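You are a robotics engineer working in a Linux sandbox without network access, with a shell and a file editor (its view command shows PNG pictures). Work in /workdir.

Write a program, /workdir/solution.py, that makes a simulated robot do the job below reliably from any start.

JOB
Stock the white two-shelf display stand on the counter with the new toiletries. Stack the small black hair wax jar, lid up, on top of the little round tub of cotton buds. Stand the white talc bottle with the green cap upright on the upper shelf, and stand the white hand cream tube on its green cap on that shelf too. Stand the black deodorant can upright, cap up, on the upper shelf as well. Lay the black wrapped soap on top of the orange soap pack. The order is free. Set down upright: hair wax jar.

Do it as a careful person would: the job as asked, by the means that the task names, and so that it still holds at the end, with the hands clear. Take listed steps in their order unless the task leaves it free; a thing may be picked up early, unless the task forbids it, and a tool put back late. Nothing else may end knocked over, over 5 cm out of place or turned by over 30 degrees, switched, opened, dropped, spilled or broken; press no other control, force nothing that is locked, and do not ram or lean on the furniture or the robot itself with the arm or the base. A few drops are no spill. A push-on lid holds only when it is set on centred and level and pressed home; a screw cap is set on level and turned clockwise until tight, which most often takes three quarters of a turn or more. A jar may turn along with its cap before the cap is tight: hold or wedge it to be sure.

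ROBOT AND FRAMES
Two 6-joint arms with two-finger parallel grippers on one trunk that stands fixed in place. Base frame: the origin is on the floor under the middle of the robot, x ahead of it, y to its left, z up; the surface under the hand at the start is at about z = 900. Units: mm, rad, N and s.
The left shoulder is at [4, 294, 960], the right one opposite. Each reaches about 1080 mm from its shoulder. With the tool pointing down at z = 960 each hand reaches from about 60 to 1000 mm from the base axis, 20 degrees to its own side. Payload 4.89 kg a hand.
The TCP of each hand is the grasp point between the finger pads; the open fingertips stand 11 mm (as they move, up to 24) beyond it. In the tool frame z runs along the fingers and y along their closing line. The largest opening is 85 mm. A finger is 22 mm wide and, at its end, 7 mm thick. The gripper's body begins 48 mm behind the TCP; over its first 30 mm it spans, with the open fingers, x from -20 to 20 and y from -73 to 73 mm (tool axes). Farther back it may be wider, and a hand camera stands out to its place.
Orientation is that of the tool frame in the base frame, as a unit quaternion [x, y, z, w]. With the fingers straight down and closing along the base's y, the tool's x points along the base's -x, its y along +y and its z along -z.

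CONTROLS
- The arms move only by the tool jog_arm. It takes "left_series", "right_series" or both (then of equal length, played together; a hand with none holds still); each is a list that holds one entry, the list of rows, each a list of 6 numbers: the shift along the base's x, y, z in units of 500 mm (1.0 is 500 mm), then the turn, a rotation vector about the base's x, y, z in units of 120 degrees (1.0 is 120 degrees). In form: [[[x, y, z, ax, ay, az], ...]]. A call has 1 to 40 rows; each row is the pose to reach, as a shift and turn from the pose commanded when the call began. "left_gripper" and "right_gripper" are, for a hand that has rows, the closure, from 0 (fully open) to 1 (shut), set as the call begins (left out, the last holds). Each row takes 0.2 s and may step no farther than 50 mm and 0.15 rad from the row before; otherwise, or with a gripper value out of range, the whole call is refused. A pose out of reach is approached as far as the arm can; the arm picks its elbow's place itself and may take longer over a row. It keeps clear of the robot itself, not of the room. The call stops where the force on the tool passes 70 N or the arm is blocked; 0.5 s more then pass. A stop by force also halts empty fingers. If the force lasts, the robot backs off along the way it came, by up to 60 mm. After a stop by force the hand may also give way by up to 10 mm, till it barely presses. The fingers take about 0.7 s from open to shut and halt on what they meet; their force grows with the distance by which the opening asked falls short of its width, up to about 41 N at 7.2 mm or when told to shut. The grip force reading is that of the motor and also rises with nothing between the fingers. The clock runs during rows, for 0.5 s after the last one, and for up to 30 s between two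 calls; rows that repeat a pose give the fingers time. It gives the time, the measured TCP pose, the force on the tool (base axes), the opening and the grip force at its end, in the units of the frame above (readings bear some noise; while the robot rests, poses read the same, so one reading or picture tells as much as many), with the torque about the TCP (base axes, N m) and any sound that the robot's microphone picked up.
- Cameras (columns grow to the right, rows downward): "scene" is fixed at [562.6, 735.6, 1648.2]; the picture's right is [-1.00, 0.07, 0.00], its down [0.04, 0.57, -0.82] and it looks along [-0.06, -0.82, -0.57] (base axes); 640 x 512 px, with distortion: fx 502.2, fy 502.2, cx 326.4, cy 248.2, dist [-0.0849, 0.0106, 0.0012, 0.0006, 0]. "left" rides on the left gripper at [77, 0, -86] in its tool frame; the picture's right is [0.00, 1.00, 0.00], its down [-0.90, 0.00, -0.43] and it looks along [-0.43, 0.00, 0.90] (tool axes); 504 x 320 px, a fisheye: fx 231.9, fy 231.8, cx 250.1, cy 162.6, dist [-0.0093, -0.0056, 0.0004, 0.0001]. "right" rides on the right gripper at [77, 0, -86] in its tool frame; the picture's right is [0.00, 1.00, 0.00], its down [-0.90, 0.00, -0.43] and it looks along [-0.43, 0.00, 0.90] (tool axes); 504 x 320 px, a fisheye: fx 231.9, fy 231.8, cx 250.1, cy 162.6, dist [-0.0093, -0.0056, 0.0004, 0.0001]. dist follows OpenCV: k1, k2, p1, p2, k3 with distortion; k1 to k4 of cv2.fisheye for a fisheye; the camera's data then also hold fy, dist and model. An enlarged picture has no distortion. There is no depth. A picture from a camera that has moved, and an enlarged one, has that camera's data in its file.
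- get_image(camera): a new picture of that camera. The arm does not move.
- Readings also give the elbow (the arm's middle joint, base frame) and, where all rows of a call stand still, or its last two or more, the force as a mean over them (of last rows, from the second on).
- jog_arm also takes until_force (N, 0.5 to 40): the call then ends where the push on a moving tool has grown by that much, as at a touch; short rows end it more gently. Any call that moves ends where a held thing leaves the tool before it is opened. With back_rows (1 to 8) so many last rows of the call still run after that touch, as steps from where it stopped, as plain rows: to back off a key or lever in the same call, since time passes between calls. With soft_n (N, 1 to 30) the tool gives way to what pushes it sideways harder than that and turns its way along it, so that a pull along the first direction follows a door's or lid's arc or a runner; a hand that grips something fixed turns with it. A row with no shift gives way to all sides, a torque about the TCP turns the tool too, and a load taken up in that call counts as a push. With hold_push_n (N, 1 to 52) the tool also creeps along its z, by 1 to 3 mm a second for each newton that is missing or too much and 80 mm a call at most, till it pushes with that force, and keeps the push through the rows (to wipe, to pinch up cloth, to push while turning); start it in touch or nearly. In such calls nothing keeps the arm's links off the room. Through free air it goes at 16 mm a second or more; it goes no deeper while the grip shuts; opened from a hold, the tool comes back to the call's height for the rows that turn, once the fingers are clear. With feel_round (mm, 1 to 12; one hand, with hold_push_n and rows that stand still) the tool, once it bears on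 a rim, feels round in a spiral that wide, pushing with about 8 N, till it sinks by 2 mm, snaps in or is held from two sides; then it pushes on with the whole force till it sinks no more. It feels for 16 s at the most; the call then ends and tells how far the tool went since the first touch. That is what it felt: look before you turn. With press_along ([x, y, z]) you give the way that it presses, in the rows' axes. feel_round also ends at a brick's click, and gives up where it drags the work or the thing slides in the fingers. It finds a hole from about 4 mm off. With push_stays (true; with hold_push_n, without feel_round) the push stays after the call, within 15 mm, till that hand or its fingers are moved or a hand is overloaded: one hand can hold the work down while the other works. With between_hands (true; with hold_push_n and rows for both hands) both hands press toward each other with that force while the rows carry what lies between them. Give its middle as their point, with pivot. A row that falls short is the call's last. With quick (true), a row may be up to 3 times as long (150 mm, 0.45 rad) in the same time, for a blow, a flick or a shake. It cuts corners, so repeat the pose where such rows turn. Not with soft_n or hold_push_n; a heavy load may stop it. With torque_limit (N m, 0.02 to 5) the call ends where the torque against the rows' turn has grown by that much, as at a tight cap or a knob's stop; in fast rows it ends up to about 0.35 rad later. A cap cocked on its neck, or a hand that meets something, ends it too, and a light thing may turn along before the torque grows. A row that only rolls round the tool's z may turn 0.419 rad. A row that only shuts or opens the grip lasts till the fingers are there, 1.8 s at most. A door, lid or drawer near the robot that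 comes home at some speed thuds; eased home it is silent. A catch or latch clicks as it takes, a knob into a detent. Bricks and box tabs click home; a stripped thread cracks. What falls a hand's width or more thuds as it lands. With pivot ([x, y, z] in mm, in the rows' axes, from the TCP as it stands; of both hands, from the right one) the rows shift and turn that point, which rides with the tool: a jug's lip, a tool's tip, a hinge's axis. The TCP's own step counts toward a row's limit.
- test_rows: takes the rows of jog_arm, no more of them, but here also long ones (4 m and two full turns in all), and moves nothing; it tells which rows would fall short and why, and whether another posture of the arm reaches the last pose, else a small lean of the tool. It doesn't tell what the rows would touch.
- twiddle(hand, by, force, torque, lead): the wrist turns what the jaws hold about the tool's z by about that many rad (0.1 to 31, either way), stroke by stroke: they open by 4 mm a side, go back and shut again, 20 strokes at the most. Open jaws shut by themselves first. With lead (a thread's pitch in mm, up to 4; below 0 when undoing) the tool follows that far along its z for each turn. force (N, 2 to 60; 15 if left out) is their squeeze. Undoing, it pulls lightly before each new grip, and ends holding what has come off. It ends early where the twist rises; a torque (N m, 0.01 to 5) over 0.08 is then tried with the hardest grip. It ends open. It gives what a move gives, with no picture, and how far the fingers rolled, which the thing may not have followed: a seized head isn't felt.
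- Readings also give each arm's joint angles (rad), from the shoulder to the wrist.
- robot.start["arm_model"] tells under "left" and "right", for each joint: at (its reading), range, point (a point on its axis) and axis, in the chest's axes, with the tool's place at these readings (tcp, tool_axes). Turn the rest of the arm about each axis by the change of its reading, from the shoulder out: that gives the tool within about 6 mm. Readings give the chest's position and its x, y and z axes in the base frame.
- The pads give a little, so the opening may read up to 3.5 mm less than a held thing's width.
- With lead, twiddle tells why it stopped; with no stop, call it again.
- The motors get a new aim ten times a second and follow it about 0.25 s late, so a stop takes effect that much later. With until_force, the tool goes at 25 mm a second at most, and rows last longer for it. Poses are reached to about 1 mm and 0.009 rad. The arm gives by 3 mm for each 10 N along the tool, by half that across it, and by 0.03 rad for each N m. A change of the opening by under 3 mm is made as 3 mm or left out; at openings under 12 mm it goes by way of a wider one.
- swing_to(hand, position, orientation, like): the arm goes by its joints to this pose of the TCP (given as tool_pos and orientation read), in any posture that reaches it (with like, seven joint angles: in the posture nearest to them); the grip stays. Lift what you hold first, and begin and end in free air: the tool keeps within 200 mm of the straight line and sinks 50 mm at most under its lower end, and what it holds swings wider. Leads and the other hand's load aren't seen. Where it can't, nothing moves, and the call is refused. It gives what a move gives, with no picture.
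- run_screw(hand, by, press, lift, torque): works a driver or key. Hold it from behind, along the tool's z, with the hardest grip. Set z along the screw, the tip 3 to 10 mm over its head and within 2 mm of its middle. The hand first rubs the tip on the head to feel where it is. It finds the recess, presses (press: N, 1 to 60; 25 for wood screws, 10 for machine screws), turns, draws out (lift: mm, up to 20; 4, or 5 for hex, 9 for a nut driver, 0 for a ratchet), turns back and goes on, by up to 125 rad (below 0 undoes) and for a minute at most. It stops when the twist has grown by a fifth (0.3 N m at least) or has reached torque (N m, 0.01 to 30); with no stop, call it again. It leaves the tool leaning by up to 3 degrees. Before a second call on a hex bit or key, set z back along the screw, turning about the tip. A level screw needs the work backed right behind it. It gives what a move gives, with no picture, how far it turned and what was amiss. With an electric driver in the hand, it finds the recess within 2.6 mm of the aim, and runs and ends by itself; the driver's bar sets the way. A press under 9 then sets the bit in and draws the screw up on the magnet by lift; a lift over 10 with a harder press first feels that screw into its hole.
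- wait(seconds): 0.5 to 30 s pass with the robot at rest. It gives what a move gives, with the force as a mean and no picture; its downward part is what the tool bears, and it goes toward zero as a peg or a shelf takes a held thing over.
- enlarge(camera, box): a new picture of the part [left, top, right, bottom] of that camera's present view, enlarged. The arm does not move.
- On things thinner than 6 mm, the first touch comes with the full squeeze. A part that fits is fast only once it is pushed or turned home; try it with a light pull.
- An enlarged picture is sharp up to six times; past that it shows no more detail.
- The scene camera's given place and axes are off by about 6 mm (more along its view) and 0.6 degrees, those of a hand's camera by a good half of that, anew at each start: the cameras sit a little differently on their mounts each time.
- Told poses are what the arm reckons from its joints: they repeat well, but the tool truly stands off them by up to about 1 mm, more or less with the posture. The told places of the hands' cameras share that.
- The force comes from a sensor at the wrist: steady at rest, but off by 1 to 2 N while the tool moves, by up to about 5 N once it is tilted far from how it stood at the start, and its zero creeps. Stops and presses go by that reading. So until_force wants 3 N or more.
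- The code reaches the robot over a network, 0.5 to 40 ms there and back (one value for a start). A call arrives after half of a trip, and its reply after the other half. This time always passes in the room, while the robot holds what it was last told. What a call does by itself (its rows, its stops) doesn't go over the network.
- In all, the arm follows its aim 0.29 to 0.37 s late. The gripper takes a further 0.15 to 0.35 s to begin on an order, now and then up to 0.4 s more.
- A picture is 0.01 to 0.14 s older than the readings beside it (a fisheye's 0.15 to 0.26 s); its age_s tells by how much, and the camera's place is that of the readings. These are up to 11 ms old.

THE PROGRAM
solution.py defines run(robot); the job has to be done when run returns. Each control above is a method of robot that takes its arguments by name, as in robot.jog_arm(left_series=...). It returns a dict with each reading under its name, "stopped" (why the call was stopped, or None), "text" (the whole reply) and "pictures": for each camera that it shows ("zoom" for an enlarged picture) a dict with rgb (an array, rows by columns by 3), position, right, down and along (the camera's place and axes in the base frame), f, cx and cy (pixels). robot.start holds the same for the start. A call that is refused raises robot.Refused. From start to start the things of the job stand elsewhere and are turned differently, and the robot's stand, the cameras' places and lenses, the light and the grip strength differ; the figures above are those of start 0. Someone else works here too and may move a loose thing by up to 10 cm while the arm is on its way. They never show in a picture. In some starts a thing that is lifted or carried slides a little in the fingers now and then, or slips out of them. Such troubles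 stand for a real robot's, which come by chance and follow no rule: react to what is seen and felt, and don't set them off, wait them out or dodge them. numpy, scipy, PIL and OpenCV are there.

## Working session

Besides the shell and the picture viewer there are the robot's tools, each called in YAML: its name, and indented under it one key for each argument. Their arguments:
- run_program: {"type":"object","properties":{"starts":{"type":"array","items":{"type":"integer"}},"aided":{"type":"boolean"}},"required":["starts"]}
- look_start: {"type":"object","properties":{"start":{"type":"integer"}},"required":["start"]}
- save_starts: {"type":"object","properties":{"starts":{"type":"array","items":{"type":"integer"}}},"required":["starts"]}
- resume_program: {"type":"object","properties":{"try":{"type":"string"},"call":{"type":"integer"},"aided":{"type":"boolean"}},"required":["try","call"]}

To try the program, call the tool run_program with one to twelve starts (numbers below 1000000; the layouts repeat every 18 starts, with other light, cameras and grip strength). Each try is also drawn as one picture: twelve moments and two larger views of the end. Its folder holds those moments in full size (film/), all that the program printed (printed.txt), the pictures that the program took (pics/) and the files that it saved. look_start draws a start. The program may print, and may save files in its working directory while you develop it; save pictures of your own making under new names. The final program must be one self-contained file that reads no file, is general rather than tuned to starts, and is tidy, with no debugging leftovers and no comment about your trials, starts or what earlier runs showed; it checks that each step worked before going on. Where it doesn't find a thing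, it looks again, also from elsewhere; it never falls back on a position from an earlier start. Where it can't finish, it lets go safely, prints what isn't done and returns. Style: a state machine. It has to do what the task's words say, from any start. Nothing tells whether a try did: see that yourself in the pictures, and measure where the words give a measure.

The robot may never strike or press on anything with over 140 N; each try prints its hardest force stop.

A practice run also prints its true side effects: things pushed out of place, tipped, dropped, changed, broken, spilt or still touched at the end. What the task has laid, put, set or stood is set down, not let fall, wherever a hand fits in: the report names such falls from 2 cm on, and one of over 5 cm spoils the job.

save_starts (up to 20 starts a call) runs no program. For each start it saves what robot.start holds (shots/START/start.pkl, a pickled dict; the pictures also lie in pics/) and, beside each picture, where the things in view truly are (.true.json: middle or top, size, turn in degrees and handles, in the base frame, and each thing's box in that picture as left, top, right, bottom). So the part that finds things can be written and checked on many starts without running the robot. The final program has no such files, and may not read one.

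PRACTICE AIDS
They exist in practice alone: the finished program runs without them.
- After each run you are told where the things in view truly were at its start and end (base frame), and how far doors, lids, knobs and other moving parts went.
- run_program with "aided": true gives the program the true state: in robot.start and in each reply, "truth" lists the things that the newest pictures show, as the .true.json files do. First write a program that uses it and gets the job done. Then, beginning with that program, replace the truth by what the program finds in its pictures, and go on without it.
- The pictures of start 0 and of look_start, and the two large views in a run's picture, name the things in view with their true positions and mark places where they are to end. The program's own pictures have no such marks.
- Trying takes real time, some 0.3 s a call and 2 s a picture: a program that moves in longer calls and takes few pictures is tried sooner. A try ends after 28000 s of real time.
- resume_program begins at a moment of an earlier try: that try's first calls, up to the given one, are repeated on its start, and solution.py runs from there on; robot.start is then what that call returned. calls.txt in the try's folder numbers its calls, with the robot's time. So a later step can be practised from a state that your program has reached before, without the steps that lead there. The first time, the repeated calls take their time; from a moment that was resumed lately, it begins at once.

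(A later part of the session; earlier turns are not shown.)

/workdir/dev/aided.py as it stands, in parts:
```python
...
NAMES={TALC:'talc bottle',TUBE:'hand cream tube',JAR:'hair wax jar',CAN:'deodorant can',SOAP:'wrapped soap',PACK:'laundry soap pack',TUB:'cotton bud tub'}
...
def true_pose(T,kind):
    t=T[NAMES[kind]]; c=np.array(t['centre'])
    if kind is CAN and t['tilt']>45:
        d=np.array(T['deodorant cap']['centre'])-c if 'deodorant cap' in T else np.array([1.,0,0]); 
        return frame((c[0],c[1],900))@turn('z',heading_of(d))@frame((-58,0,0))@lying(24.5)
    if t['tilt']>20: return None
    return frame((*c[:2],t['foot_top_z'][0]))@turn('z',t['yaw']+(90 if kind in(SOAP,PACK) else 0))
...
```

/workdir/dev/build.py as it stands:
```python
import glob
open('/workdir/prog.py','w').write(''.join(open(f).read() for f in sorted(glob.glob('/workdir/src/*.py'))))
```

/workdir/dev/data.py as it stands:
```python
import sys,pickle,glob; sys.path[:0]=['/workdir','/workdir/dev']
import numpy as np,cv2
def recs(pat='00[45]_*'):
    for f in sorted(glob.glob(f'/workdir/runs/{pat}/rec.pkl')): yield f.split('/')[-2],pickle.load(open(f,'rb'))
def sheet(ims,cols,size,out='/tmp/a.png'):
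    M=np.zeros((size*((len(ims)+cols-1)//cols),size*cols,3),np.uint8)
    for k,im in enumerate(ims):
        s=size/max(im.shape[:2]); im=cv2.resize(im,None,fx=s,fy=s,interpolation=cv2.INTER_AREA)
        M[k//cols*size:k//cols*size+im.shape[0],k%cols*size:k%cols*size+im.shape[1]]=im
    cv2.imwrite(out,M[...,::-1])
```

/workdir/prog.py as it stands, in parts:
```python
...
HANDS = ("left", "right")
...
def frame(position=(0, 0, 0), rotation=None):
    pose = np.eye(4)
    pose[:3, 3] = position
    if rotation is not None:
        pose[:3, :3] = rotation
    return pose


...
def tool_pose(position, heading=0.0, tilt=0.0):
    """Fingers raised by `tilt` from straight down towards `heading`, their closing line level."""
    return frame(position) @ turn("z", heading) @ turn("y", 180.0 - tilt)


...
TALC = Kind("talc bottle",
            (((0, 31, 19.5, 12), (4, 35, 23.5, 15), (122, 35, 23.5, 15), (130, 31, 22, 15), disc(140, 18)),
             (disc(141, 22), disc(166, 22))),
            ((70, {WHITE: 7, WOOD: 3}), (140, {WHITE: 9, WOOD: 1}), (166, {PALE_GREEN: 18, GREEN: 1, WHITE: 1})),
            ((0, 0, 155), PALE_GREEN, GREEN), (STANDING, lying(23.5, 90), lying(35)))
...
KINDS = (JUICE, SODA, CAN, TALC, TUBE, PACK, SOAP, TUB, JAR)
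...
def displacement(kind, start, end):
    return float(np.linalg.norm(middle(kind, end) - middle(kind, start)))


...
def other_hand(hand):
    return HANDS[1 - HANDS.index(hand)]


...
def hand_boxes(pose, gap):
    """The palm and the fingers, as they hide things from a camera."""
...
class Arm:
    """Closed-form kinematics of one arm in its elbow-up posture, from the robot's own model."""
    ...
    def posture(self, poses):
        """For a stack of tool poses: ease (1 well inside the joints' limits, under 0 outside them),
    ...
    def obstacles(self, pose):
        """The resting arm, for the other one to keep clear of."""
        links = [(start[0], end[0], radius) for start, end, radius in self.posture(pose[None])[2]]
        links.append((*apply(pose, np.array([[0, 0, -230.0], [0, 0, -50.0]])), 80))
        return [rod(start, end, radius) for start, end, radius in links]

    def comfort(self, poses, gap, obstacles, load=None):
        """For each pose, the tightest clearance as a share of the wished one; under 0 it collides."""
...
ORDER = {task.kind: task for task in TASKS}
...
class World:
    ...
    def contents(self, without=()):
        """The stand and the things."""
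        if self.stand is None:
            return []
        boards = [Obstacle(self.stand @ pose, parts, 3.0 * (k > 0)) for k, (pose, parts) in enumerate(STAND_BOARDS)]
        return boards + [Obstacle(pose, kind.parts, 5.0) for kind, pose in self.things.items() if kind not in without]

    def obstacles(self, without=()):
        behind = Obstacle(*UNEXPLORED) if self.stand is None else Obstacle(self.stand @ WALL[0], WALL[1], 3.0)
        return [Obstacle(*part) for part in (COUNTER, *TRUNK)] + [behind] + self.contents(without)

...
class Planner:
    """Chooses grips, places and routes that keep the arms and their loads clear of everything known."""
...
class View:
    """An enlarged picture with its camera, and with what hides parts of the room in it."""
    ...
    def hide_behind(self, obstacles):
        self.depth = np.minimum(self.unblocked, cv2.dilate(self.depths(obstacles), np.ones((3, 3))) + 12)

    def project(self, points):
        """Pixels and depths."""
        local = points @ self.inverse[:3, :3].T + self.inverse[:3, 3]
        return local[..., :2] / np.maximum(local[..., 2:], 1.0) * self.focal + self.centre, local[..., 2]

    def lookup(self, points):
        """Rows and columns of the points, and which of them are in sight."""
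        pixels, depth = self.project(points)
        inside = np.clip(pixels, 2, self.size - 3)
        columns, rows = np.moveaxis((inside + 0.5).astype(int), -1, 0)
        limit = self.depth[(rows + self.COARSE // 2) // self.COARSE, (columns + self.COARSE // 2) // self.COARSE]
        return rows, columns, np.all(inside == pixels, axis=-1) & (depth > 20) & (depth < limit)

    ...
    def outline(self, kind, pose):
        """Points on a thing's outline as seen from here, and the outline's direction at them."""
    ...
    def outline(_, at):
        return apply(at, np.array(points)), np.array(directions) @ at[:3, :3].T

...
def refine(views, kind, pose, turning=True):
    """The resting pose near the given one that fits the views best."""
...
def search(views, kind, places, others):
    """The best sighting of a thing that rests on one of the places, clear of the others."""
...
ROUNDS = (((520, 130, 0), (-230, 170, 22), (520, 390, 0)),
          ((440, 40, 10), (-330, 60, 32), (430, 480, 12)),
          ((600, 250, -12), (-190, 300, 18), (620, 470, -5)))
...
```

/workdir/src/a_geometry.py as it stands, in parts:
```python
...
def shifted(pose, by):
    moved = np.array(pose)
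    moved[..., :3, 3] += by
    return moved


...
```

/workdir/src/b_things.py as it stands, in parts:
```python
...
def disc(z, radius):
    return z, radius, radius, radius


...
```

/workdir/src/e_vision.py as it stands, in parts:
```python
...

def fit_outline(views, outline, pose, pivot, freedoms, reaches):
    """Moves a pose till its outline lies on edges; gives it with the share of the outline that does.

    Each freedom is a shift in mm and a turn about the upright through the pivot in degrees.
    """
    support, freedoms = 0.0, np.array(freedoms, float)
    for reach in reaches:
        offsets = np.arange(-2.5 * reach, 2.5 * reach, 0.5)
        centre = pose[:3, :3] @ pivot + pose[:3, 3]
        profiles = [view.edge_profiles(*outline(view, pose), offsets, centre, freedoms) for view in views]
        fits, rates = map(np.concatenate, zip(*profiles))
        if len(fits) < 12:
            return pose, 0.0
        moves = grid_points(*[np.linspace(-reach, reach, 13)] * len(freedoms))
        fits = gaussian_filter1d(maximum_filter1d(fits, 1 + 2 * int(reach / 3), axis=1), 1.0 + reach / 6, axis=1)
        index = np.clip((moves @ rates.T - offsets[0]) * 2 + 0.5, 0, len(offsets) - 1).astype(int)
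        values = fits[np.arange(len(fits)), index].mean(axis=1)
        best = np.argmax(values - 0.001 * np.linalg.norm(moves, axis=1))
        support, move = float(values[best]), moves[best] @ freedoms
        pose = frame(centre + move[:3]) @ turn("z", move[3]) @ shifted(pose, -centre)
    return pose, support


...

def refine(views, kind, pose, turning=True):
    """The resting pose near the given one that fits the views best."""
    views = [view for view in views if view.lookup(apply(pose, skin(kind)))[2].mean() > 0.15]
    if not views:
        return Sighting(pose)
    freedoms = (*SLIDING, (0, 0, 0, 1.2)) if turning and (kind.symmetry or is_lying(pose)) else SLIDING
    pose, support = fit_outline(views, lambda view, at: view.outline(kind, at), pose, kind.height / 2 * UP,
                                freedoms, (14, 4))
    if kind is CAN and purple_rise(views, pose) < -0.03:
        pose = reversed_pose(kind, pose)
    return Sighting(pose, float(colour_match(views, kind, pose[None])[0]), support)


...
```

View /tmp/a.png

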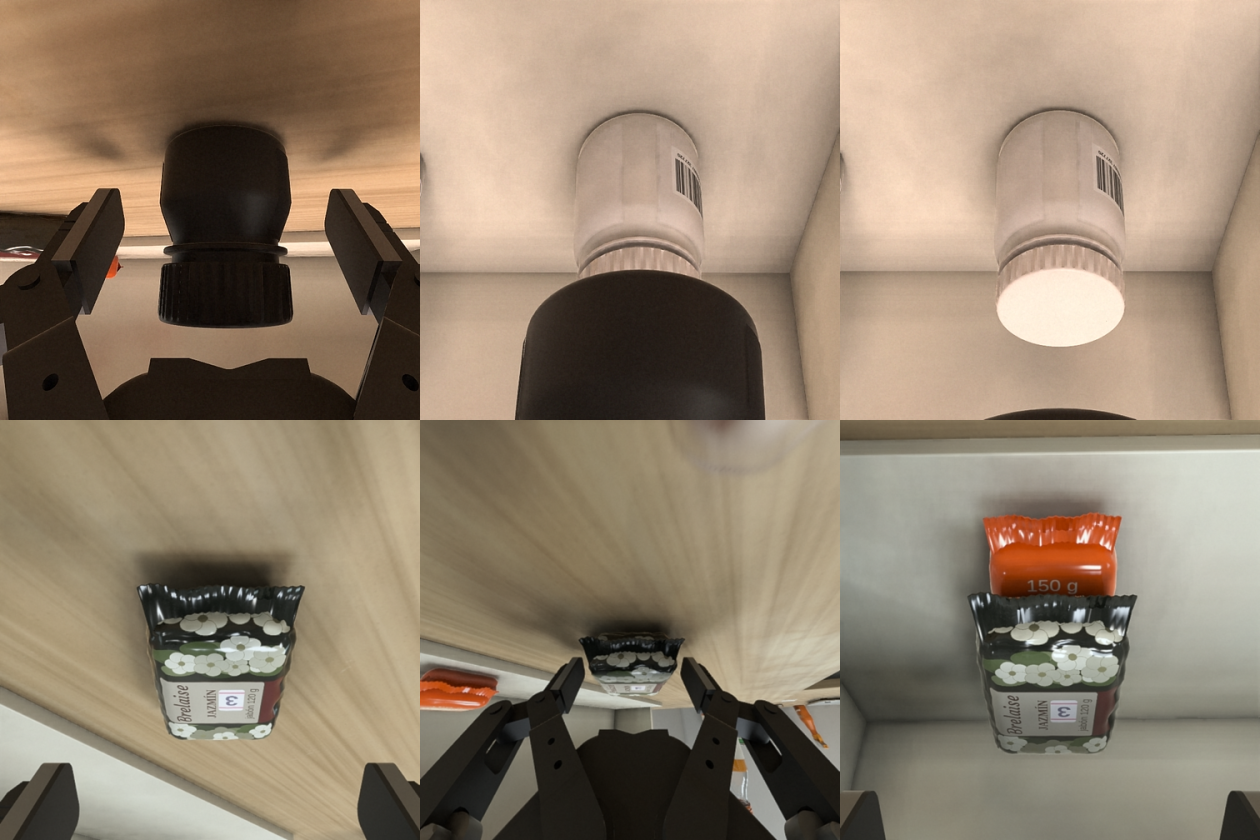

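```bash
cd /workdir; cat > /tmp/t.py <<'E'
import sys; sys.path[:0]=['/workdir','/workdir/dev']
import pickle
from prog import *
START=pickle.load(open('/workdir/shots/0/start.pkl','rb')); ARMS={h:Arm(START,h) for h in HANDS}
for sx in (770,820,870):
  for sy in (0,50,100):
    W=World(); W.stand=frame((sx,sy,900)); P=Planner(ARMS,W,parked); out=[]
    for h in HANDS:
        for r in ROUNDS:
            for k,(x,y,t) in enumerate(r):
                o=(sx,sy,1450) if k==1 else (0,0,1400)
                p=tool_pose((o[0]+x,o[1]+ARMS[h].side*y,o[2]),0,t)
                out.append(f"{ARMS[h].comfort(p[None],85,P.obstacles(h))[0]:5.1f}")
            out.append('|')
    print(sx,sy,' '.join(out))
p=tool_pose((590,-70,1450),0,22); a=ARMS['right']; print(a.posture(p[None])[0], a.upper,a.fore)
E
python3 /tmp/t.py
```

```text
770 0   0.2   1.6   1.6 |   1.3   1.8   1.0 |  -1.6   1.3  -0.7 |   0.2   1.6   1.6 |   1.3   1.8   1.0 |  -1.6   1.3  -0.7 |
770 50   0.2   2.0   1.6 |   1.3   1.8   1.0 |  -1.6   1.5  -0.7 |   0.2   1.1   1.6 |   1.3   1.7   1.0 |  -1.6   1.1  -0.7 |
770 100   0.2   2.0   1.6 |   1.3   1.9   1.0 |  -1.6   1.5  -0.7 |   0.2   0.5   1.6 |   1.3   1.2   1.0 |  -1.6   0.7  -0.7 |
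820 0   0.2   0.9   1.6 |   1.3   1.8   1.0 |  -1.6   0.5  -0.7 |   0.2   0.9   1.6 |   1.3   1.8   1.0 |  -1.6   0.5  -0.7 |
820 50   0.2   1.3   1.6 |   1.3   1.8   1.0 |  -1.6   0.7  -0.7 |   0.2   0.4   1.6 |   1.3   1.5   1.0 |  -1.6   0.3  -0.7 |
820 100   0.2   1.6   1.6 |   1.3   1.9   1.0 |  -1.6   0.7  -0.7 |   0.2  -0.2   1.6 |   1.3   0.7   1.0 |  -1.6  -0.1  -0.7 |
870 0   0.2   0.1   1.6 |   1.3   1.7   1.0 |  -1.6  -0.4  -0.7 |   0.2   0.1   1.6 |   1.3   1.7   1.0 |  -1.6  -0.4  -0.7 |
870 50   0.2   0.5   1.6 |   1.3   1.9   1.0 |  -1.6  -0.2  -0.7 |   0.2  -0.4   1.6 |   1.3   1.0   1.0 |  -1.6  -0.6  -0.7 |
870 100   0.2   0.8   1.6 |   1.3   1.9   1.0 |  -1.6  -0.1  -0.7 |   0.2  -1.0   1.6 |   1.3   0.2   1.0 |  -1.6  -0.9  -0.7 |
[-0.1798729] 425.03019118726803 391.9877387766124
```

```bash
cd /workdir; cat > dev/lg.py <<'E'
"""compact log: only the unusual lines"""
import sys,re,glob
for pat in sys.argv[1:]:
  for f in sorted(glob.glob(f'/workdir/runs/{pat}/log.txt')):
    print('==',f.split('/')[-2]); L=open(f).read().split('\n'); n=0; first=True
    for l in L:
        show=False
        if l.startswith(('Setback','Missed','NOT','Trace','  File')) or 'text:' in l or 'Error' in l: show=True
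        if re.match(r'\[\d+ t=\d+\] (recover|put_down|finish)',l): show=True
        if '-> ' in l and ('tilt' in l) and not first: show=True
        m=re.search(r'(found|kept\?|see|held) ([a-z ]+?) c([\d.]+) s([\d.]+).*?\[ *([-\d.]+) +([-\d.]+) +([-\d.]+) *\] lean(\d+)(?:.*true \[([-\d.]+), ([-\d.]+), ([-\d.]+)\] t(\d+))?',l)
        if m:
            c,s=float(m[3]),float(m[4]); e=0
            if m[9]: e=((float(m[5])-float(m[9]))**2+(float(m[6])-float(m[10]))**2+(float(m[7])-float(m[11]))**2)**.5
            if e>(13 if 'can' in m[2] else 8) or (m[1]=='found' and not first) or (c*s<.5 if m[1]!='see' else s<.56 or c<.3): show=True
        if 'touch' in l and abs(float(l.split()[-1]))>5: show=True
        if l.startswith('Setback'): first=False
        if show:
            n+=1
            if n<45: print(re.sub(r' +',' ',l.replace('.0,',',').replace('.0]',']'))[:150].replace('; the commanded pose is now the measured one',''))
E
python3 dev/lg.py '009_start5[689]' '009_start6[1267]'
```

```text
== 009_start56
 kept? wrapped soap c0.92 s0.61 =0.56 d7.0 [731. -91. 963.] lean0 yaw1 | true [736, -98, 963] t0 y-90.0
[100 t=207] finish wrapped soap left gap 85.2 at [ 520. 390. 1400.]
== 009_start58
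 see wrapped soap c0.75 s0.55 d1.5 a0 [ 557. -263. 917.] lean0 yaw83 | true [557, -262, 917] t0 y-8.0
Setback: stopped in row 8 (left hand): the held thing left the tool
[80 t=159] recover wrapped soap left gap 13.3 at [ 612. -213. 1010.]
 found wrapped soap c0.90 s0.82 =0.74 [ 599. -230. 917.] lean0 yaw112 | true [597, -229, 917] t0 y21.0
 -> wrapped soap left tilt 32 h 26 w 64 tool lean 32 cpu 0.2
 see wrapped soap c0.31 s0.17 d7.2 a0 [ 594. -234. 917.] lean0 yaw112 | true [515, -190, 917] t0 y22.0
 see wrapped soap c0.07 s0.13 d3.8 a0 [ 597. -231. 917.] lean0 yaw112 | true [515, -190, 917] t0 y22.0
 found wrapped soap c0.91 s0.79 =0.72 [ 516. -190. 917.] lean0 yaw112 | true [515, -190, 917] t0 y22.0
 -> wrapped soap left tilt 32 h 26 w 64 tool lean 32 cpu 0.2
Setback: stopped in row 8 (left hand): the held thing left the tool
[126 t=239] recover wrapped soap left gap 22.4 at [ 624. -163. 1038.]
 found wrapped soap c0.88 s0.78 =0.69 [ 592. -184. 917.] lean0 yaw142 | true [590, -183, 917] t0 y52.0
 -> wrapped soap left tilt 32 h 26 w 64 tool lean 32 cpu 0.2
[169 t=312] finish wrapped soap right gap 85.3 at [ 520. -390. 1400.]
== 009_start59
 see talc bottle c0.60 s0.71 d10.7 a0 [477. -13. 983.] lean0 yaw44 | true [471, -21, 981] t0 y38.0
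 see talc bottle c0.64 s0.69 d4.8 a0 [477. -16. 983.] lean0 yaw37 | true [471, -21, 981] t0 y38.0
 see wrapped soap c0.34 s0.39 d17.1 a0 [ 485. -221. 917.] lean0 yaw86 | true [491, -131, 917] t0 y175.0
 see wrapped soap c0.10 s0.37 d23.6 a2 [ 490. -225. 917.] lean0 yaw88 | true [491, -131, 917] t0 y175.0
 text: 106 heard: thud
Setback: stopped in row 11 (left hand): the held thing left the tool
[106 t=211] recover wrapped soap left gap 21.2 at [ 576. -141. 1032.]
 found wrapped soap c0.89 s0.80 =0.71 [ 556. -138. 917.] lean0 yaw128 | true [557, -140, 917] t0 y-141.0
 -> wrapped soap left tilt 32 h 26 w 64 tool lean 32 cpu 0.2
[149 t=286] finish wrapped soap right gap 85.2 at [ 520. -390. 1400.]
== 009_start61
Setback: stopped in row 5 (right hand): the held thing left the tool
[83 t=177] recover wrapped soap right gap 15.2 at [ 532. -93. 1023.]
 found wrapped soap c0.90 s0.73 =0.65 [470. -72. 917.] lean0 yaw-8 | true [473, -74, 917] t0 y-98.0
 -> wrapped soap left tilt 32 h 26 w 64 tool lean 32 cpu 0.2
 see wrapped soap c0.32 s0.28 d16.1 a0 [490. -77. 917.] lean0 yaw-8 | true [400, -29, 917] t0 y-99.0
 see wrapped soap c0.08 s0.12 d15.5 a8 [489. -82. 917.] lean0 yaw-16 | true [400, -29, 917] t0 y-99.0
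 found wrapped soap c0.88 s0.76 =0.67 [402. -27. 917.] lean0 yaw-10 | true [400, -29, 917] t0 y-99.0
 -> wrapped soap left tilt 32 h 26 w 64 tool lean 32 cpu 0.2
Setback: stopped in row 4 (left hand): the held thing left the tool
[127 t=250] recover wrapped soap left gap 53.2 at [400. -30. 956.]
 found wrapped soap c0.88 s0.76 =0.66 [409. -11. 917.] lean0 yaw-14 | true [407, -11, 917] t0 y-103.0
 -> wrapped soap left tilt 32 h 26 w 64 tool lean 32 cpu 0.2
[170 t=324] finish wrapped soap right gap 85.1 at [ 520. -390. 1400.]
== 009_start62
 found hand cream tube c0.70 s0.71 =0.50 [412. 49. 970.] lean0 yaw50 | true [414, 52, 970] t0 y-128.0
 see hair wax jar c0.83 s0.55 d1.8 a0 [489. 130. 929.] lean0 yaw0 | true [488, 130, 928] t0 y90.0
 see wrapped soap c0.83 s0.55 d5.8 a0 [ 432. -233. 917.] lean0 yaw104 | true [433, -231, 917] t0 y15.0
[99 t=200] finish wrapped soap right gap 85.2 at [ 520. -390. 1400.]
== 009_start66
[100 t=209] finish wrapped soap left gap 85.2 at [ 519. 390. 1400.]
== 009_start67
 text: 42 heard: thud
Setback: stopped in row 23 (right hand): the held thing left the tool
[42 t=79] recover hand cream tube right gap 15.2 at [ 700. -62. 1268.]
 found hand cream tube c0.87 s0.80 =0.69 [559. -39. 920.] lean90 yaw-177 | true [557, -34, 919] t91 y-88.0
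 -> hand cream tube left tilt 55 h 46 w 40 tool lean 35 cpu 0.3
 -> deodorant can left tilt 90 h 68 w 49 tool lean 0 cpu 0.5
 -> hair wax jar left tilt 40 h 32 w 47 tool lean 40 cpu 1.0
 -> wrapped soap left tilt 32 h 26 w 64 tool lean 32 cpu 0.2
[123 t=239] finish wrapped soap right gap 85.1 at [ 520. -390. 1400.]
```

```bash
cd /workdir; cat dev/aided.py | head -24; cat > dev/vdata.py <<'E'
from data import *
import prog
from prog import *
from aided import true_pose,NAMES
START=pickle.load(open('/workdir/shots/0/start.pkl','rb')); ARMS={h:Arm(START,h) for h in HANDS}
BY={k.name:k for k in KINDS}
def mkview(x,kind=None):
    h,pic=x['raw']; o=other_hand(h); cast,err=x['cast'][h]
    v=View(pic,hand_boxes(x['tools'][h],x['gaps'][h])+ARMS[o].obstacles(x['tools'][o]),x['tools'][h][:3,:3]@err,cast)
    v.rgb=pic['rgb']; v.hand=h; v.tool=x['tools'][h]
    if kind is not None: v.hide_behind(world_of(x).contents((kind,)))
    return v
def world_of(x):
    return World(x['stand'],{BY[n]:p for n,p in x['things'].items()})
def draw(v,k,poses,cols=((0,255,0),(255,0,0),(0,120,255))):
    im=v.rgb.copy()
    for p,c in zip(poses,cols):
        pts=v.outline(k,p)[0]; seen=v.lookup(pts)[2]
        for q in v.project(pts[seen])[0]: cv2.circle(im,tuple(q.round().astype(int).tolist()),2,c,-1)
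    return im
PAL=np.array([(0,0,0),(120,120,120),(255,255,255),(200,160,110),(255,120,0),(0,130,0),(130,255,130),(160,0,255),(255,0,0)],np.uint8)
E
cat > dev/closetest.py <<'E'
"""close looks: error of refine against truth, by tag and kind"""
from vdata import *
from multiprocessing import Pool
import collections
def one(f):
    out=[]
    for x in pickle.load(open(f,'rb'))[:70]:
        if x['tag'] not in('aim','reach','verify','check_base'): continue
        k=BY[x['kind']]
        if x['tag']=='check_base': k=ORDER[k].onto
        t=true_pose(x['truth'],k); b=x['things'].get(k.name)
        if t is None or b is None or displacement(k,t,b)>22: continue
        v=mkview(x,k); s=refine([v],k,b,x['tag']!='reach')
        out.append((f.split('/')[-2],x['call'],x['tag'],k.name,displacement(k,t,s.pose),displacement(k,t,b),s.colour,s.support,draw(v,k,[t,s.pose])))
    return out
if __name__=='__main__':
    R=sum(Pool(8).map(one,sorted(sum((glob.glob(f'/workdir/runs/{p}/rec.pkl') for p in sys.argv[1:]),[]))),[])
    G=collections.defaultdict(list)
    for r in R: G[r[3],r[2]].append(r[4:8])
    for key in sorted(G):
        a=np.array(G[key]); print(f"{key[0]:17s}{key[1]:11s} n{len(a):3d} err med {np.median(a[:,0]):.1f} max {a[:,0].max():4.1f} | belief med {np.median(a[:,1]):.1f} max {a[:,1].max():4.1f} | c {np.median(a[:,2]):.2f} min {a[:,2].min():.2f} s {np.median(a[:,3]):.2f} min {a[:,3].min():.2f}")
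    bad=sorted([r for r in R if 'can' not in r[3] or r[4]>12],key=lambda r:-r[4])[:8]
    for r in bad: print(r[:4],np.round(r[4:8],2))
    sheet([r[-1] for r in bad],4,380)
E
nproc; cd dev; time python3 closetest.py '00[89]_*'
```

```text
"""first, truth-driven version; records views with truth"""
import sys,pickle; sys.path[:0]=['/workdir']
from prog import *
NAMES={TALC:'talc bottle',TUBE:'hand cream tube',JAR:'hair wax jar',CAN:'deodorant can',SOAP:'wrapped soap',PACK:'laundry soap pack',TUB:'cotton bud tub'}
class Spy:
    def __init__(s,r): s.r=r; s.start=r.start; s.Refused=r.Refused; s.T={}; s.n=0; s.note(r.start,'start'); s.held=None
    def note(s,rep,what):
        for t in rep.get('truth') or []:
            o=s.T.get(t['name']); s.T[t['name']]=t
            if o and 'centre' in t and t['name'] in NAMES.values() and t['name']!=s.held and (np.abs(np.subtract(o['centre'],t['centre'])).max()>2 or abs(o['tilt']-t['tilt'])>2):
                print(f"   !! call {s.n} {what} t={rep.get('time')} {t['name']} {o['centre']} y{o['yaw']} t{o['tilt']} -> {t['centre']} y{t['yaw']} t{t['tilt']}  L{rep.get('left_tool_pos')} R{rep.get('right_tool_pos')}")
        if rep.get('stopped'): print('   stop:',s.n,rep['stopped'])
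        for l in rep['text'].split('\n'):
            if any(w in l for w in('sound','short','heard','thud')): print('   text:',s.n,l)
    def __getattr__(s,n):
        def f(**k):
            s.n+=1; rep=getattr(s.r,n)(**k); s.note(rep,n); return rep
        return f
def true_pose(T,kind):
    t=T[NAMES[kind]]; c=np.array(t['centre'])
    if kind is CAN and t['tilt']>45:
        d=np.array(T['deodorant cap']['centre'])-c if 'deodorant cap' in T else np.array([1.,0,0]); 
        return frame((c[0],c[1],900))@turn('z',heading_of(d))@frame((-58,0,0))@lying(24.5)
    if t['tilt']>20: return None
2
cotton bud tub   check_base  n 12 err med 1.8 max  2.6 | belief med 3.0 max  6.9 | c 0.99 min 0.67 s 0.69 min 0.44
deodorant can    aim         n 11 err med 0.9 max  1.9 | belief med 2.3 max  5.0 | c 0.89 min 0.83 s 0.89 min 0.86
deodorant can    reach       n 11 err med 0.8 max  1.4 | belief med 0.9 max  1.9 | c 0.64 min 0.61 s 0.86 min 0.80
deodorant can    verify      n 11 err med 1.8 max  5.4 | belief med 1.0 max  2.4 | c 0.87 min 0.79 s 0.91 min 0.87
hair wax jar     aim         n 12 err med 1.5 max  4.6 | belief med 1.6 max  3.3 | c 0.89 min 0.84 s 0.76 min 0.74
hair wax jar     reach       n 12 err med 1.7 max  4.1 | belief med 1.5 max  4.6 | c 0.83 min 0.83 s 0.63 min 0.55
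hair wax jar     verify      n 11 err med 2.7 max  4.4 | belief med 2.1 max  4.5 | c 0.86 min 0.84 s 0.80 min 0.78
hand cream tube  aim         n 11 err med 1.4 max  2.1 | belief med 2.4 max  6.8 | c 0.86 min 0.84 s 0.78 min 0.63
hand cream tube  reach       n 11 err med 1.3 max  3.0 | belief med 1.4 max  2.1 | c 0.77 min 0.34 s 0.85 min 0.83
hand cream tube  verify      n 11 err med 2.3 max  6.2 | belief med 2.6 max  3.6 | c 0.78 min 0.71 s 0.70 min 0.58
orange soap pack check_base  n 11 err med 1.1 max  3.0 | belief med 3.4 max  5.9 | c 0.82 min 0.80 s 0.80 min 0.73
talc bottle      aim         n 13 err med 3.5 max  5.3 | belief med 2.8 max  5.3 | c 0.90 min 0.80 s 0.77 min 0.70
talc bottle      reach       n 12 err med 5.2 max 10.1 | belief med 3.2 max  5.3 | c 0.69 min 0.56 s 0.74 min 0.65
talc bottle      verify      n 10 err med 3.1 max  4.9 | belief med 3.3 max  5.9 | c 0.90 min 0.84 s 0.72 min 0.66
wrapped soap     aim         n 21 err med 1.7 max 14.7 | belief med 2.4 max 14.7 | c 0.83 min 0.73 s 0.68 min 0.59
wrapped soap     reach       n 17 err med 2.6 max  6.6 | belief med 1.7 max 14.7 | c 0.81 min 0.75 s 0.67 min 0.55
wrapped soap     verify      n 11 err med 1.4 max  2.4 | belief med 1.8 max 15.0 | c 0.84 min 0.80 s 0.68 min 0.56
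('009_start60', 111, 'aim', 'wrapped soap') [14.73 14.02  0.79  0.61]
('009_start60', 115, 'aim', 'wrapped soap') [14.36 14.73  0.83  0.63]
('009_start60', 109, 'aim', 'wrapped soap') [14.02  2.77  0.83  0.59]
('009_start59', 27, 'reach', 'talc bottle') [10.13  0.6   0.6   0.71]
('009_start59', 31, 'reach', 'talc bottle') [7.49 2.7  0.64 0.69]
('008_start55', 27, 'reach', 'talc bottle') [6.68 5.33 0.69 0.72]
('009_start61', 28, 'reach', 'talc bottle') [6.6  3.54 0.61 0.81]
('009_start61', 80, 'reach', 'wrapped soap') [6.55 5.5  0.81 0.7 ]
real	0m12.330s
user	0m20.698s
sys	0m1.874s
```

View /tmp/a.png

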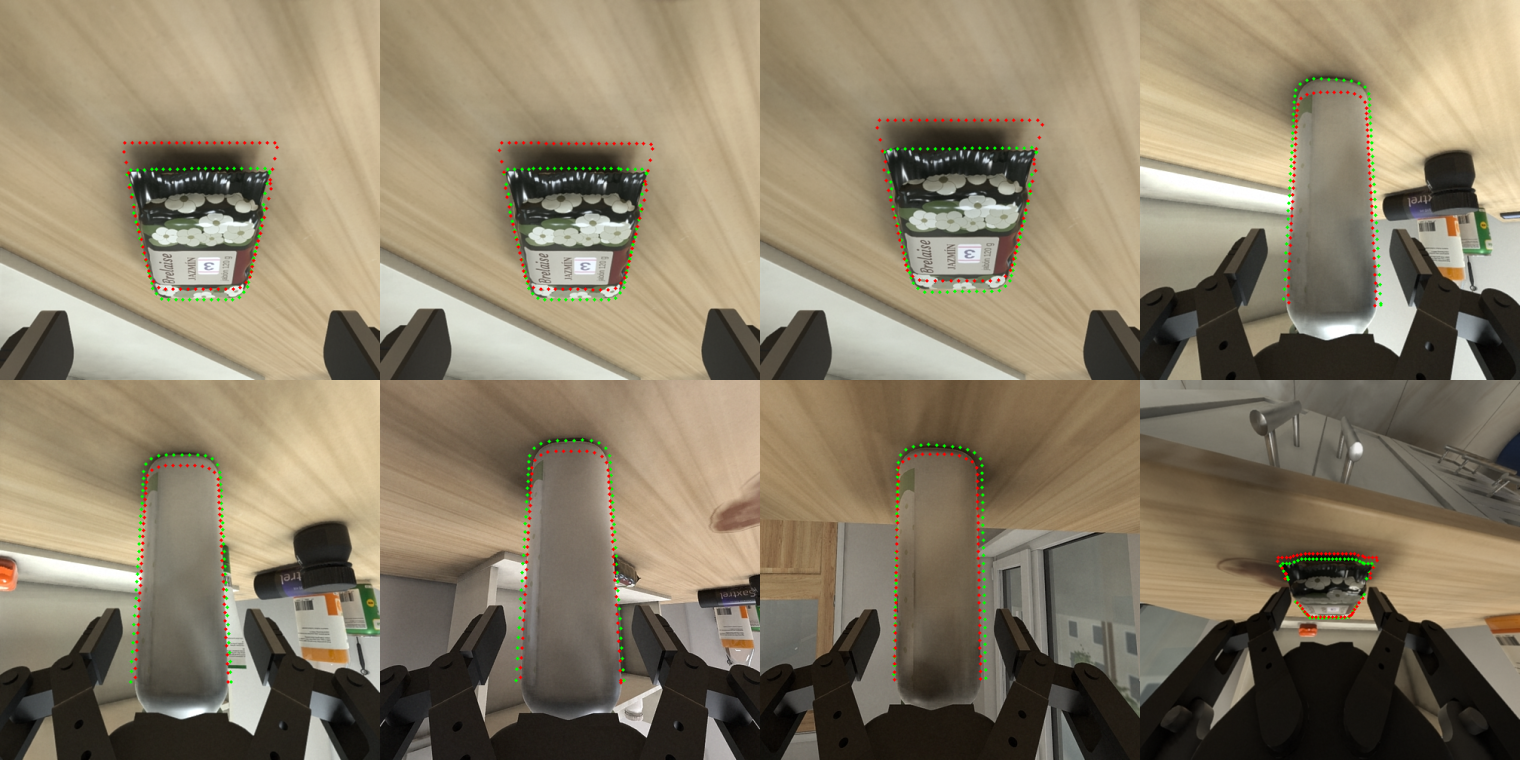

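```bash
cd /workdir/dev; cat > edgetest.py <<'E'
from vdata import *
import collections
def load(pats):
    D=[]
    for f in sorted(sum((glob.glob(f'/workdir/runs/{p}/rec.pkl') for p in pats),[])):
        for x in pickle.load(open(f,'rb'))[:70]:
            if x['tag'] not in('aim','reach','verify','check_base'): continue
            k=BY[x['kind']]
            if x['tag']=='check_base': k=ORDER[k].onto
            t=true_pose(x['truth'],k); b=x['things'].get(k.name)
            if t is None or b is None or displacement(k,t,b)>22: continue
            v=mkview(x,k); v.rays=None; D.append((k,x['tag'],t,v))
    return D
def field(tones,eps=0.02,sig=0,k=0,mode=0):
    weighted = tones * np.float32([1, 2, 2])
    across, down = (cv2.Sobel(weighted, cv2.CV_32F, *order, scale=0.125) for order in ((1, 0), (0, 1)))
    xx, yy, xy = (cv2.GaussianBlur(np.sum(product, axis=2), (0, 0), 1.0) for product in (across * across, down * down, across * down))
    E=xx+yy; F=np.dstack([xx - yy, 2 * xy]) / (E + eps ** 2)[..., None]
    if sig:
        m=np.sqrt(E); r=m/(cv2.GaussianBlur(m,(0,0),sig)+1e-6)
        F=F*np.clip((r-mode)/(k-mode),0,1)[...,None]
    return F
if __name__=='__main__':
    D=load(['00[89]_*']); rng=np.random.default_rng(0)
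    off=[rng.normal(0,1,(2,2))*[[3],[7]] for _ in D]
    for args in [(0.02,0,0,0),(0.02,4,1.3,0.7),(0.02,4,1.5,0.5),(0.02,6,1.6,0.6),(0.015,4,1.2,0.9),(0.015,7,1.4,0.9)]:
        G=collections.defaultdict(list)
        for (k,tag,t,v),o in zip(D,off):
            v.edges=field(v.tones,*args)
            for d in o:
                s=refine([v],k,shifted(t,[*d,0]),tag!='reach'); G[k.name.split()[-1]].append((displacement(k,t,s.pose),s.support))
        print(args,' '.join(f"{n}: {np.median(np.array(a)[:,0]):.1f}/{np.max(np.array(a)[:,0]):.0f}/{(np.array(a)[:,0]>6).sum()} s{np.median(np.array(a)[:,1]):.2f}/{np.min(np.array(a)[:,1]):.2f}" for n,a in G.items()))
E
time python3 edgetest.py; python3 - <<'E'
import pickle
R=pickle.load(open('/workdir/runs/009_start60/rec.pkl','rb'))
for n,t in R[12]['truth'].items(): print(n,t.get('size'))
E
```

```text
(0.02, 0, 0, 0) bottle: 3.6/9/8 s0.73/0.65 tube: 1.5/7/1 s0.78/0.55 can: 1.1/27/2 s0.88/0.16 jar: 1.9/4/0 s0.76/0.53 tub: 1.8/3/0 s0.69/0.44 soap: 1.9/18/13 s0.68/0.50 pack: 1.5/10/1 s0.79/0.68
(0.02, 4, 1.3, 0.7) bottle: 3.2/30/11 s0.67/0.47 tube: 1.2/7/1 s0.67/0.50 can: 1.1/27/2 s0.74/0.12 jar: 1.7/4/0 s0.65/0.39 tub: 1.8/3/0 s0.63/0.38 soap: 2.7/15/18 s0.51/0.37 pack: 2.0/9/1 s0.66/0.49
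(0.02, 4, 1.5, 0.5) bottle: 3.5/29/11 s0.65/0.46 tube: 1.2/7/1 s0.65/0.48 can: 1.1/27/2 s0.72/0.11 jar: 1.7/4/0 s0.63/0.39 tub: 1.8/3/0 s0.61/0.36 soap: 2.5/15/15 s0.48/0.36 pack: 1.6/4/0 s0.61/0.56
(0.02, 6, 1.6, 0.6) bottle: 3.2/29/11 s0.66/0.47 tube: 1.2/7/1 s0.65/0.47 can: 1.1/27/2 s0.72/0.10 jar: 1.7/4/0 s0.65/0.39 tub: 1.8/3/0 s0.61/0.36 soap: 2.5/15/17 s0.46/0.33 pack: 1.6/4/0 s0.64/0.57
(0.015, 4, 1.2, 0.9) bottle: 3.2/30/14 s0.69/0.50 tube: 1.1/7/1 s0.67/0.49 can: 1.1/27/2 s0.74/0.12 jar: 1.5/4/0 s0.65/0.38 tub: 1.7/3/0 s0.65/0.40 soap: 3.2/15/27 s0.49/0.32 pack: 2.0/9/2 s0.66/0.50
(0.015, 7, 1.4, 0.9) bottle: 3.2/30/13 s0.70/0.51 tube: 1.3/7/1 s0.67/0.50 can: 1.1/27/2 s0.74/0.11 jar: 1.7/4/0 s0.66/0.39 tub: 1.7/3/0 s0.65/0.38 soap: 3.6/15/31 s0.47/0.28 pack: 2.0/10/2 s0.66/0.50
hair wax jar [47.0, 47.0, 56.0]
cotton bud tub [55.0, 55.0, 82.0]
talc bottle [70.0, 47.0, 163.0]
upper display shelf [146.0, 560.0]
hand cream tube [62.0, 40.0, 140.0]
deodorant can [49.0, 49.0, 116.0]
wrapped soap [64.0, 112.0, 34.0]
laundry soap pack [55.0, 100.0, 34.0]
talc cap [44.0, 44.0, 22.0]
lid [41.0, 41.0, 15.0]
cotton bud lid [52.0, 51.0, 12.0]
hair wax lid [42.0, 42.0, 16.0]
orange juice bottle [74.0, 74.0, 233.0]
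drink can [66.0, 66.0, 115.0]
deodorant cap [49.0, 49.0, 40.0]
display stand [200.0, 600.0, 400.0]
top drawer unit drawer None
light switch rocker None
real	1m3.975s
user	0m56.215s
sys	0m4.295s
```

```bash
cd /workdir; python3 - <<'E'
import re
s=open('src/e_vision.py').read()
s=s.replace('def fit_outline(views, outline, pose, pivot, freedoms, reaches):','def fit_outline(views, outline, pose, pivot, freedoms, reaches, caution=0.001):')
s=s.replace('values - 0.001 * np.linalg','values - caution * np.linalg')
s=s.replace('def refine(views, kind, pose, turning=True):','def refine(views, kind, pose, turning=True, caution=0.001):')
s=s.replace('freedoms, (14, 4))','freedoms, (14, 4), caution)')
open('src/e_vision.py','w').write(s)
E
python3 dev/build.py; cd dev; cat > /tmp/t.py <<'E'
import sys; sys.path[:0]=['/workdir/dev']
from edgetest import *
D=load(['00[89]_*']); rng=np.random.default_rng(0)
T=[d for d in D if d[0] is TALC]
for a,b,r,ch in [(35,23.5,15,4),(35,23.5,19,4),(35,23.5,22,4),(34,23,17,4),(34,23,20,4),(34,22.5,20,4),(35,23,20,2),(35,23,23,4),(33,22.5,17,4),(34,23,20,6)]:
    K=replace(TALC,parts=(((0,a-ch,b-ch,r-ch+1),(ch,a,b,r),(122,a,b,r),(130,31,22,r-1),disc(140,18)),TALC.parts[1]))
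    G=collections.defaultdict(list)
    for k,tag,t,v in T:
        s=refine([v],K,t,tag!='reach'); G[tag].append((displacement(k,t,s.pose),s.support))
    print(a,b,r,ch,' '.join(f"{n}: {np.mean(np.array(a)[:,0]):.1f}/{np.max(np.array(a)[:,0]):.0f} s{np.mean(np.array(a)[:,1]):.3f}" for n,a in G.items()))
off=[rng.normal(0,1,(2,2))*[[2],[3]] for _ in D]
for c in (0.001,0.004,0.008,0.012):
    G=collections.defaultdict(list)
    for (k,tag,t,v),o in zip(D,off):
        for d in o:
            s=refine([v],k,shifted(t,[*d,0]),tag!='reach',c); G[k.name.split()[-1]].append((displacement(k,t,s.pose),s.support))
    print(c,' '.join(f"{n}: {np.median(np.array(a)[:,0]):.1f}/{np.max(np.array(a)[:,0]):.0f}/{(np.array(a)[:,0]>6).sum()} s{np.median(np.array(a)[:,1]):.2f}/{np.min(np.array(a)[:,1]):.2f}" for n,a in G.items()))
E
python3 /tmp/t.py
```

```text
35 23.5 15 4 aim: 2.8/5 s0.767 reach: 5.0/8 s0.734 verify: 2.9/4 s0.718
35 23.5 19 4 aim: 1.8/4 s0.782 reach: 2.4/3 s0.800 verify: 1.2/2 s0.741
35 23.5 22 4 aim: 1.3/3 s0.785 reach: 0.9/2 s0.818 verify: 1.5/3 s0.748
34 23 17 4 aim: 1.4/4 s0.784 reach: 1.6/3 s0.811 verify: 1.6/3 s0.747
34 23 20 4 aim: 2.0/5 s0.785 reach: 0.8/2 s0.827 verify: 2.6/4 s0.746
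34 22.5 20 4 aim: 2.4/5 s0.782 reach: 1.6/3 s0.831 verify: 3.3/6 s0.745
35 23 20 2 aim: 1.3/3 s0.784 reach: 1.8/2 s0.832 verify: 1.2/3 s0.748
35 23 23 4 aim: 2.0/4 s0.787 reach: 1.4/3 s0.824 verify: 3.0/5 s0.746
33 22.5 17 4 aim: 2.1/6 s0.781 reach: 1.3/4 s0.818 verify: 2.8/6 s0.742
34 23 20 6 aim: 2.4/5 s0.783 reach: 1.5/3 s0.804 verify: 3.3/6 s0.746
0.001 bottle: 3.5/10/7 s0.74/0.65 tube: 1.4/4/0 s0.79/0.58 can: 1.1/5/0 s0.89/0.81 jar: 1.9/4/0 s0.76/0.54 tub: 2.1/3/0 s0.69/0.42 soap: 1.8/17/7 s0.68/0.52 pack: 1.4/10/1 s0.81/0.69
0.004 bottle: 3.4/7/4 s0.74/0.64 tube: 1.3/3/0 s0.79/0.58 can: 1.2/6/0 s0.89/0.81 jar: 1.8/4/0 s0.76/0.57 tub: 2.1/3/0 s0.69/0.42 soap: 1.7/6/1 s0.68/0.50 pack: 1.4/10/1 s0.80/0.69
0.008 bottle: 3.2/8/5 s0.74/0.64 tube: 1.3/3/0 s0.79/0.57 can: 1.2/6/1 s0.89/0.79 jar: 1.5/4/0 s0.76/0.57 tub: 1.9/3/0 s0.68/0.42 soap: 1.4/5/0 s0.68/0.49 pack: 1.3/3/0 s0.80/0.74
0.012 bottle: 3.2/8/3 s0.73/0.64 tube: 1.3/4/0 s0.79/0.57 can: 1.2/6/1 s0.89/0.79 jar: 1.5/4/0 s0.76/0.57 tub: 1.8/3/0 s0.68/0.42 soap: 1.5/7/1 s0.68/0.49 pack: 1.4/3/0 s0.80/0.74
```

```bash
cd /workdir/dev; cat > /tmp/t.py <<'E'
import sys; sys.path[:0]=['/workdir/dev']
from edgetest import *
D=load(['00[89]_*']); rng=np.random.default_rng(0)
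def score(kind,parts):
    K=replace(kind,parts=parts); G=collections.defaultdict(list)
    for k,tag,t,v in D:
        if k is kind:
            p,s=fit_outline([v],lambda view,at:view.outline(K,at),t,K.height/2*UP,SLIDING,(4,2)); G[tag].append((displacement(k,t,p),s))
    a=np.concatenate(list(G.values()))
    return a[:,1].mean()-0.015*a[:,0].mean(),' '.join(f"{n}: {np.mean(np.array(a)[:,0]):.1f}/{np.max(np.array(a)[:,0]):.0f} s{np.mean(np.array(a)[:,1]):.3f}/{np.min(np.array(a)[:,1]):.2f}" for n,a in G.items())
def opt(kind,make,x,steps,rounds=2):
    x=list(x); best,txt=score(kind,make(*x)); print(kind.name,x,txt)
    for _ in range(rounds):
        for i,st in enumerate(steps):
            for sg in (1,-1):
                moved=False
                while True:
                    y=list(x); y[i]+=sg*st
                    v,t=score(kind,make(*y))
                    if v>best+0.001: best,txt,x,moved=v,t,y,True
                    else: break
                if moved: break
    print('   ->',x,txt,flush=True)
jar=lambda r0,z1,r,z2,z3,r3,z4,r4,z5:((disc(0,r0),disc(z1,r),disc(z2,r),disc(z3,r3)),(disc(z4,r4),disc(z5,r4)))
opt(JAR,jar,(21,3,23.5,30,38,19,42,21.5,58),(1,1,.5,3,2,1.5,2,.5,1))
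opt(TUB,jar,(25,3,27.5,58,66,23,69,26,85),(1,1,.5,3,2,1.5,2,.5,1))
soap=lambda fz,fa,fb,a0,b0,z1,a,b,z2,a1,b1,r:(((fz,fa,fb,1),(fz+2,fa,fb,1)),((0,a0,b0,5),(z1,a,b,r),(z2,a,b,r),(34,a1,b1,5)))
opt(SOAP,soap,(16,56,32,41,26,7,47,31,27,41,26,8),(1,1,1,2,1.5,2,2,.5,2,2,1.5,3),1)
E
time python3 /tmp/t.py
```

```text
hair wax jar [21, 3, 23.5, 30, 38, 19, 42, 21.5, 58] aim: 1.9/4 s0.667/0.63 reach: 1.6/3 s0.480/0.42 verify: 2.5/5 s0.720/0.70
   -> [23, 3, 23.5, 24, 38, 17.5, 38, 21.0, 59] aim: 1.8/4 s0.858/0.84 reach: 1.2/2 s0.738/0.70 verify: 2.5/4 s0.873/0.84
cotton bud tub [25, 3, 27.5, 58, 66, 23, 69, 26, 85] check_base: 1.9/3 s0.614/0.37
   -> [24, 3, 27.5, 58, 64, 23, 67, 26, 85] check_base: 1.9/3 s0.617/0.37
wrapped soap [16, 56, 32, 41, 26, 7, 47, 31, 27, 41, 26, 8] aim: 1.7/5 s0.582/0.51 reach: 2.4/5 s0.600/0.44 verify: 1.4/2 s0.551/0.41
   -> [16, 55, 31, 39, 26, 9, 41, 30.5, 27, 39, 26, 8] aim: 1.1/2 s0.667/0.63 reach: 1.6/6 s0.622/0.50 verify: 1.5/3 s0.676/0.60
real	0m28.765s
user	0m25.121s
sys	0m1.763s
```

```bash
cd /workdir/dev; python3 - <<'E'
s=open('/tmp/t.py').read()
s=s[:s.index('jar=lambda')]+'''
soap=lambda fz,fa,fb,a0,b0,z1,a,b,z2,a1,b1,r:(((fz,fa,fb,1),(fz+2,fa,fb,1)),((0,a0,b0,5),(z1,a,b,r),(z2,a,b,r),(34,a1,b1,5)))
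opt(PACK,soap,(16,50,27.5,35,21,7,41,26.5,27,35,21,8),(1,1,1,2,1.5,2,2,.5,2,2,1.5,3),1)
tube=lambda r,z1,r1,z2,a2,b2,a3,b3,z4,a4,b4,a5:((disc(0,r),disc(z1,r)),(disc(z1,r1),(z2,a2,b2,b2),(75,a3,b3,b3)),((75,a3,b3,b3),(z4,a4,b4,b4),(140,a5,1,1)))
opt(TUBE,tube,(19,21,19.5,50,20.5,19,23,14.5,116,29,2,31),(.5,1.5,.5,6,1,1,1,1,6,1,1,1),1)
jar=lambda r0,z1,r,z2,z3,r3,z4,r4,z5:((disc(0,r0),disc(z1,r),disc(z2,r),disc(z3,r3)),(disc(z4,r4),disc(z5,r4)))
opt(TUB,jar,(26,3,27.5,50,64,21,64,26,85),(1,1,.5,3,2,1.5,2,.5,1))
'''
open('/tmp/t.py','w').write(s)
E
time python3 /tmp/t.py
```

```text
orange soap pack [16, 50, 27.5, 35, 21, 7, 41, 26.5, 27, 35, 21, 8] check_base: 1.6/3 s0.722/0.68
   -> [15, 50, 27.5, 35, 21, 3, 41, 26.5, 27, 35, 19.5, 8] check_base: 2.5/5 s0.756/0.70
hand cream tube [19, 21, 19.5, 50, 20.5, 19, 23, 14.5, 116, 29, 2, 31] aim: 1.5/3 s0.695/0.52 reach: 1.3/2 s0.785/0.73 verify: 1.8/3 s0.637/0.52
   -> [19, 22.5, 18.5, 50, 20.5, 19, 23, 13.5, 104, 29, 2, 31] aim: 1.2/2 s0.735/0.55 reach: 0.9/2 s0.799/0.77 verify: 1.7/3 s0.671/0.51
cotton bud tub [26, 3, 27.5, 50, 64, 21, 64, 26, 85] check_base: 1.9/3 s0.598/0.36
   -> [27, 3, 28.0, 56, 64, 19.5, 64, 26, 85] check_base: 2.2/4 s0.619/0.38
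real	0m24.521s
user	0m20.711s
sys	0m1.579s
```

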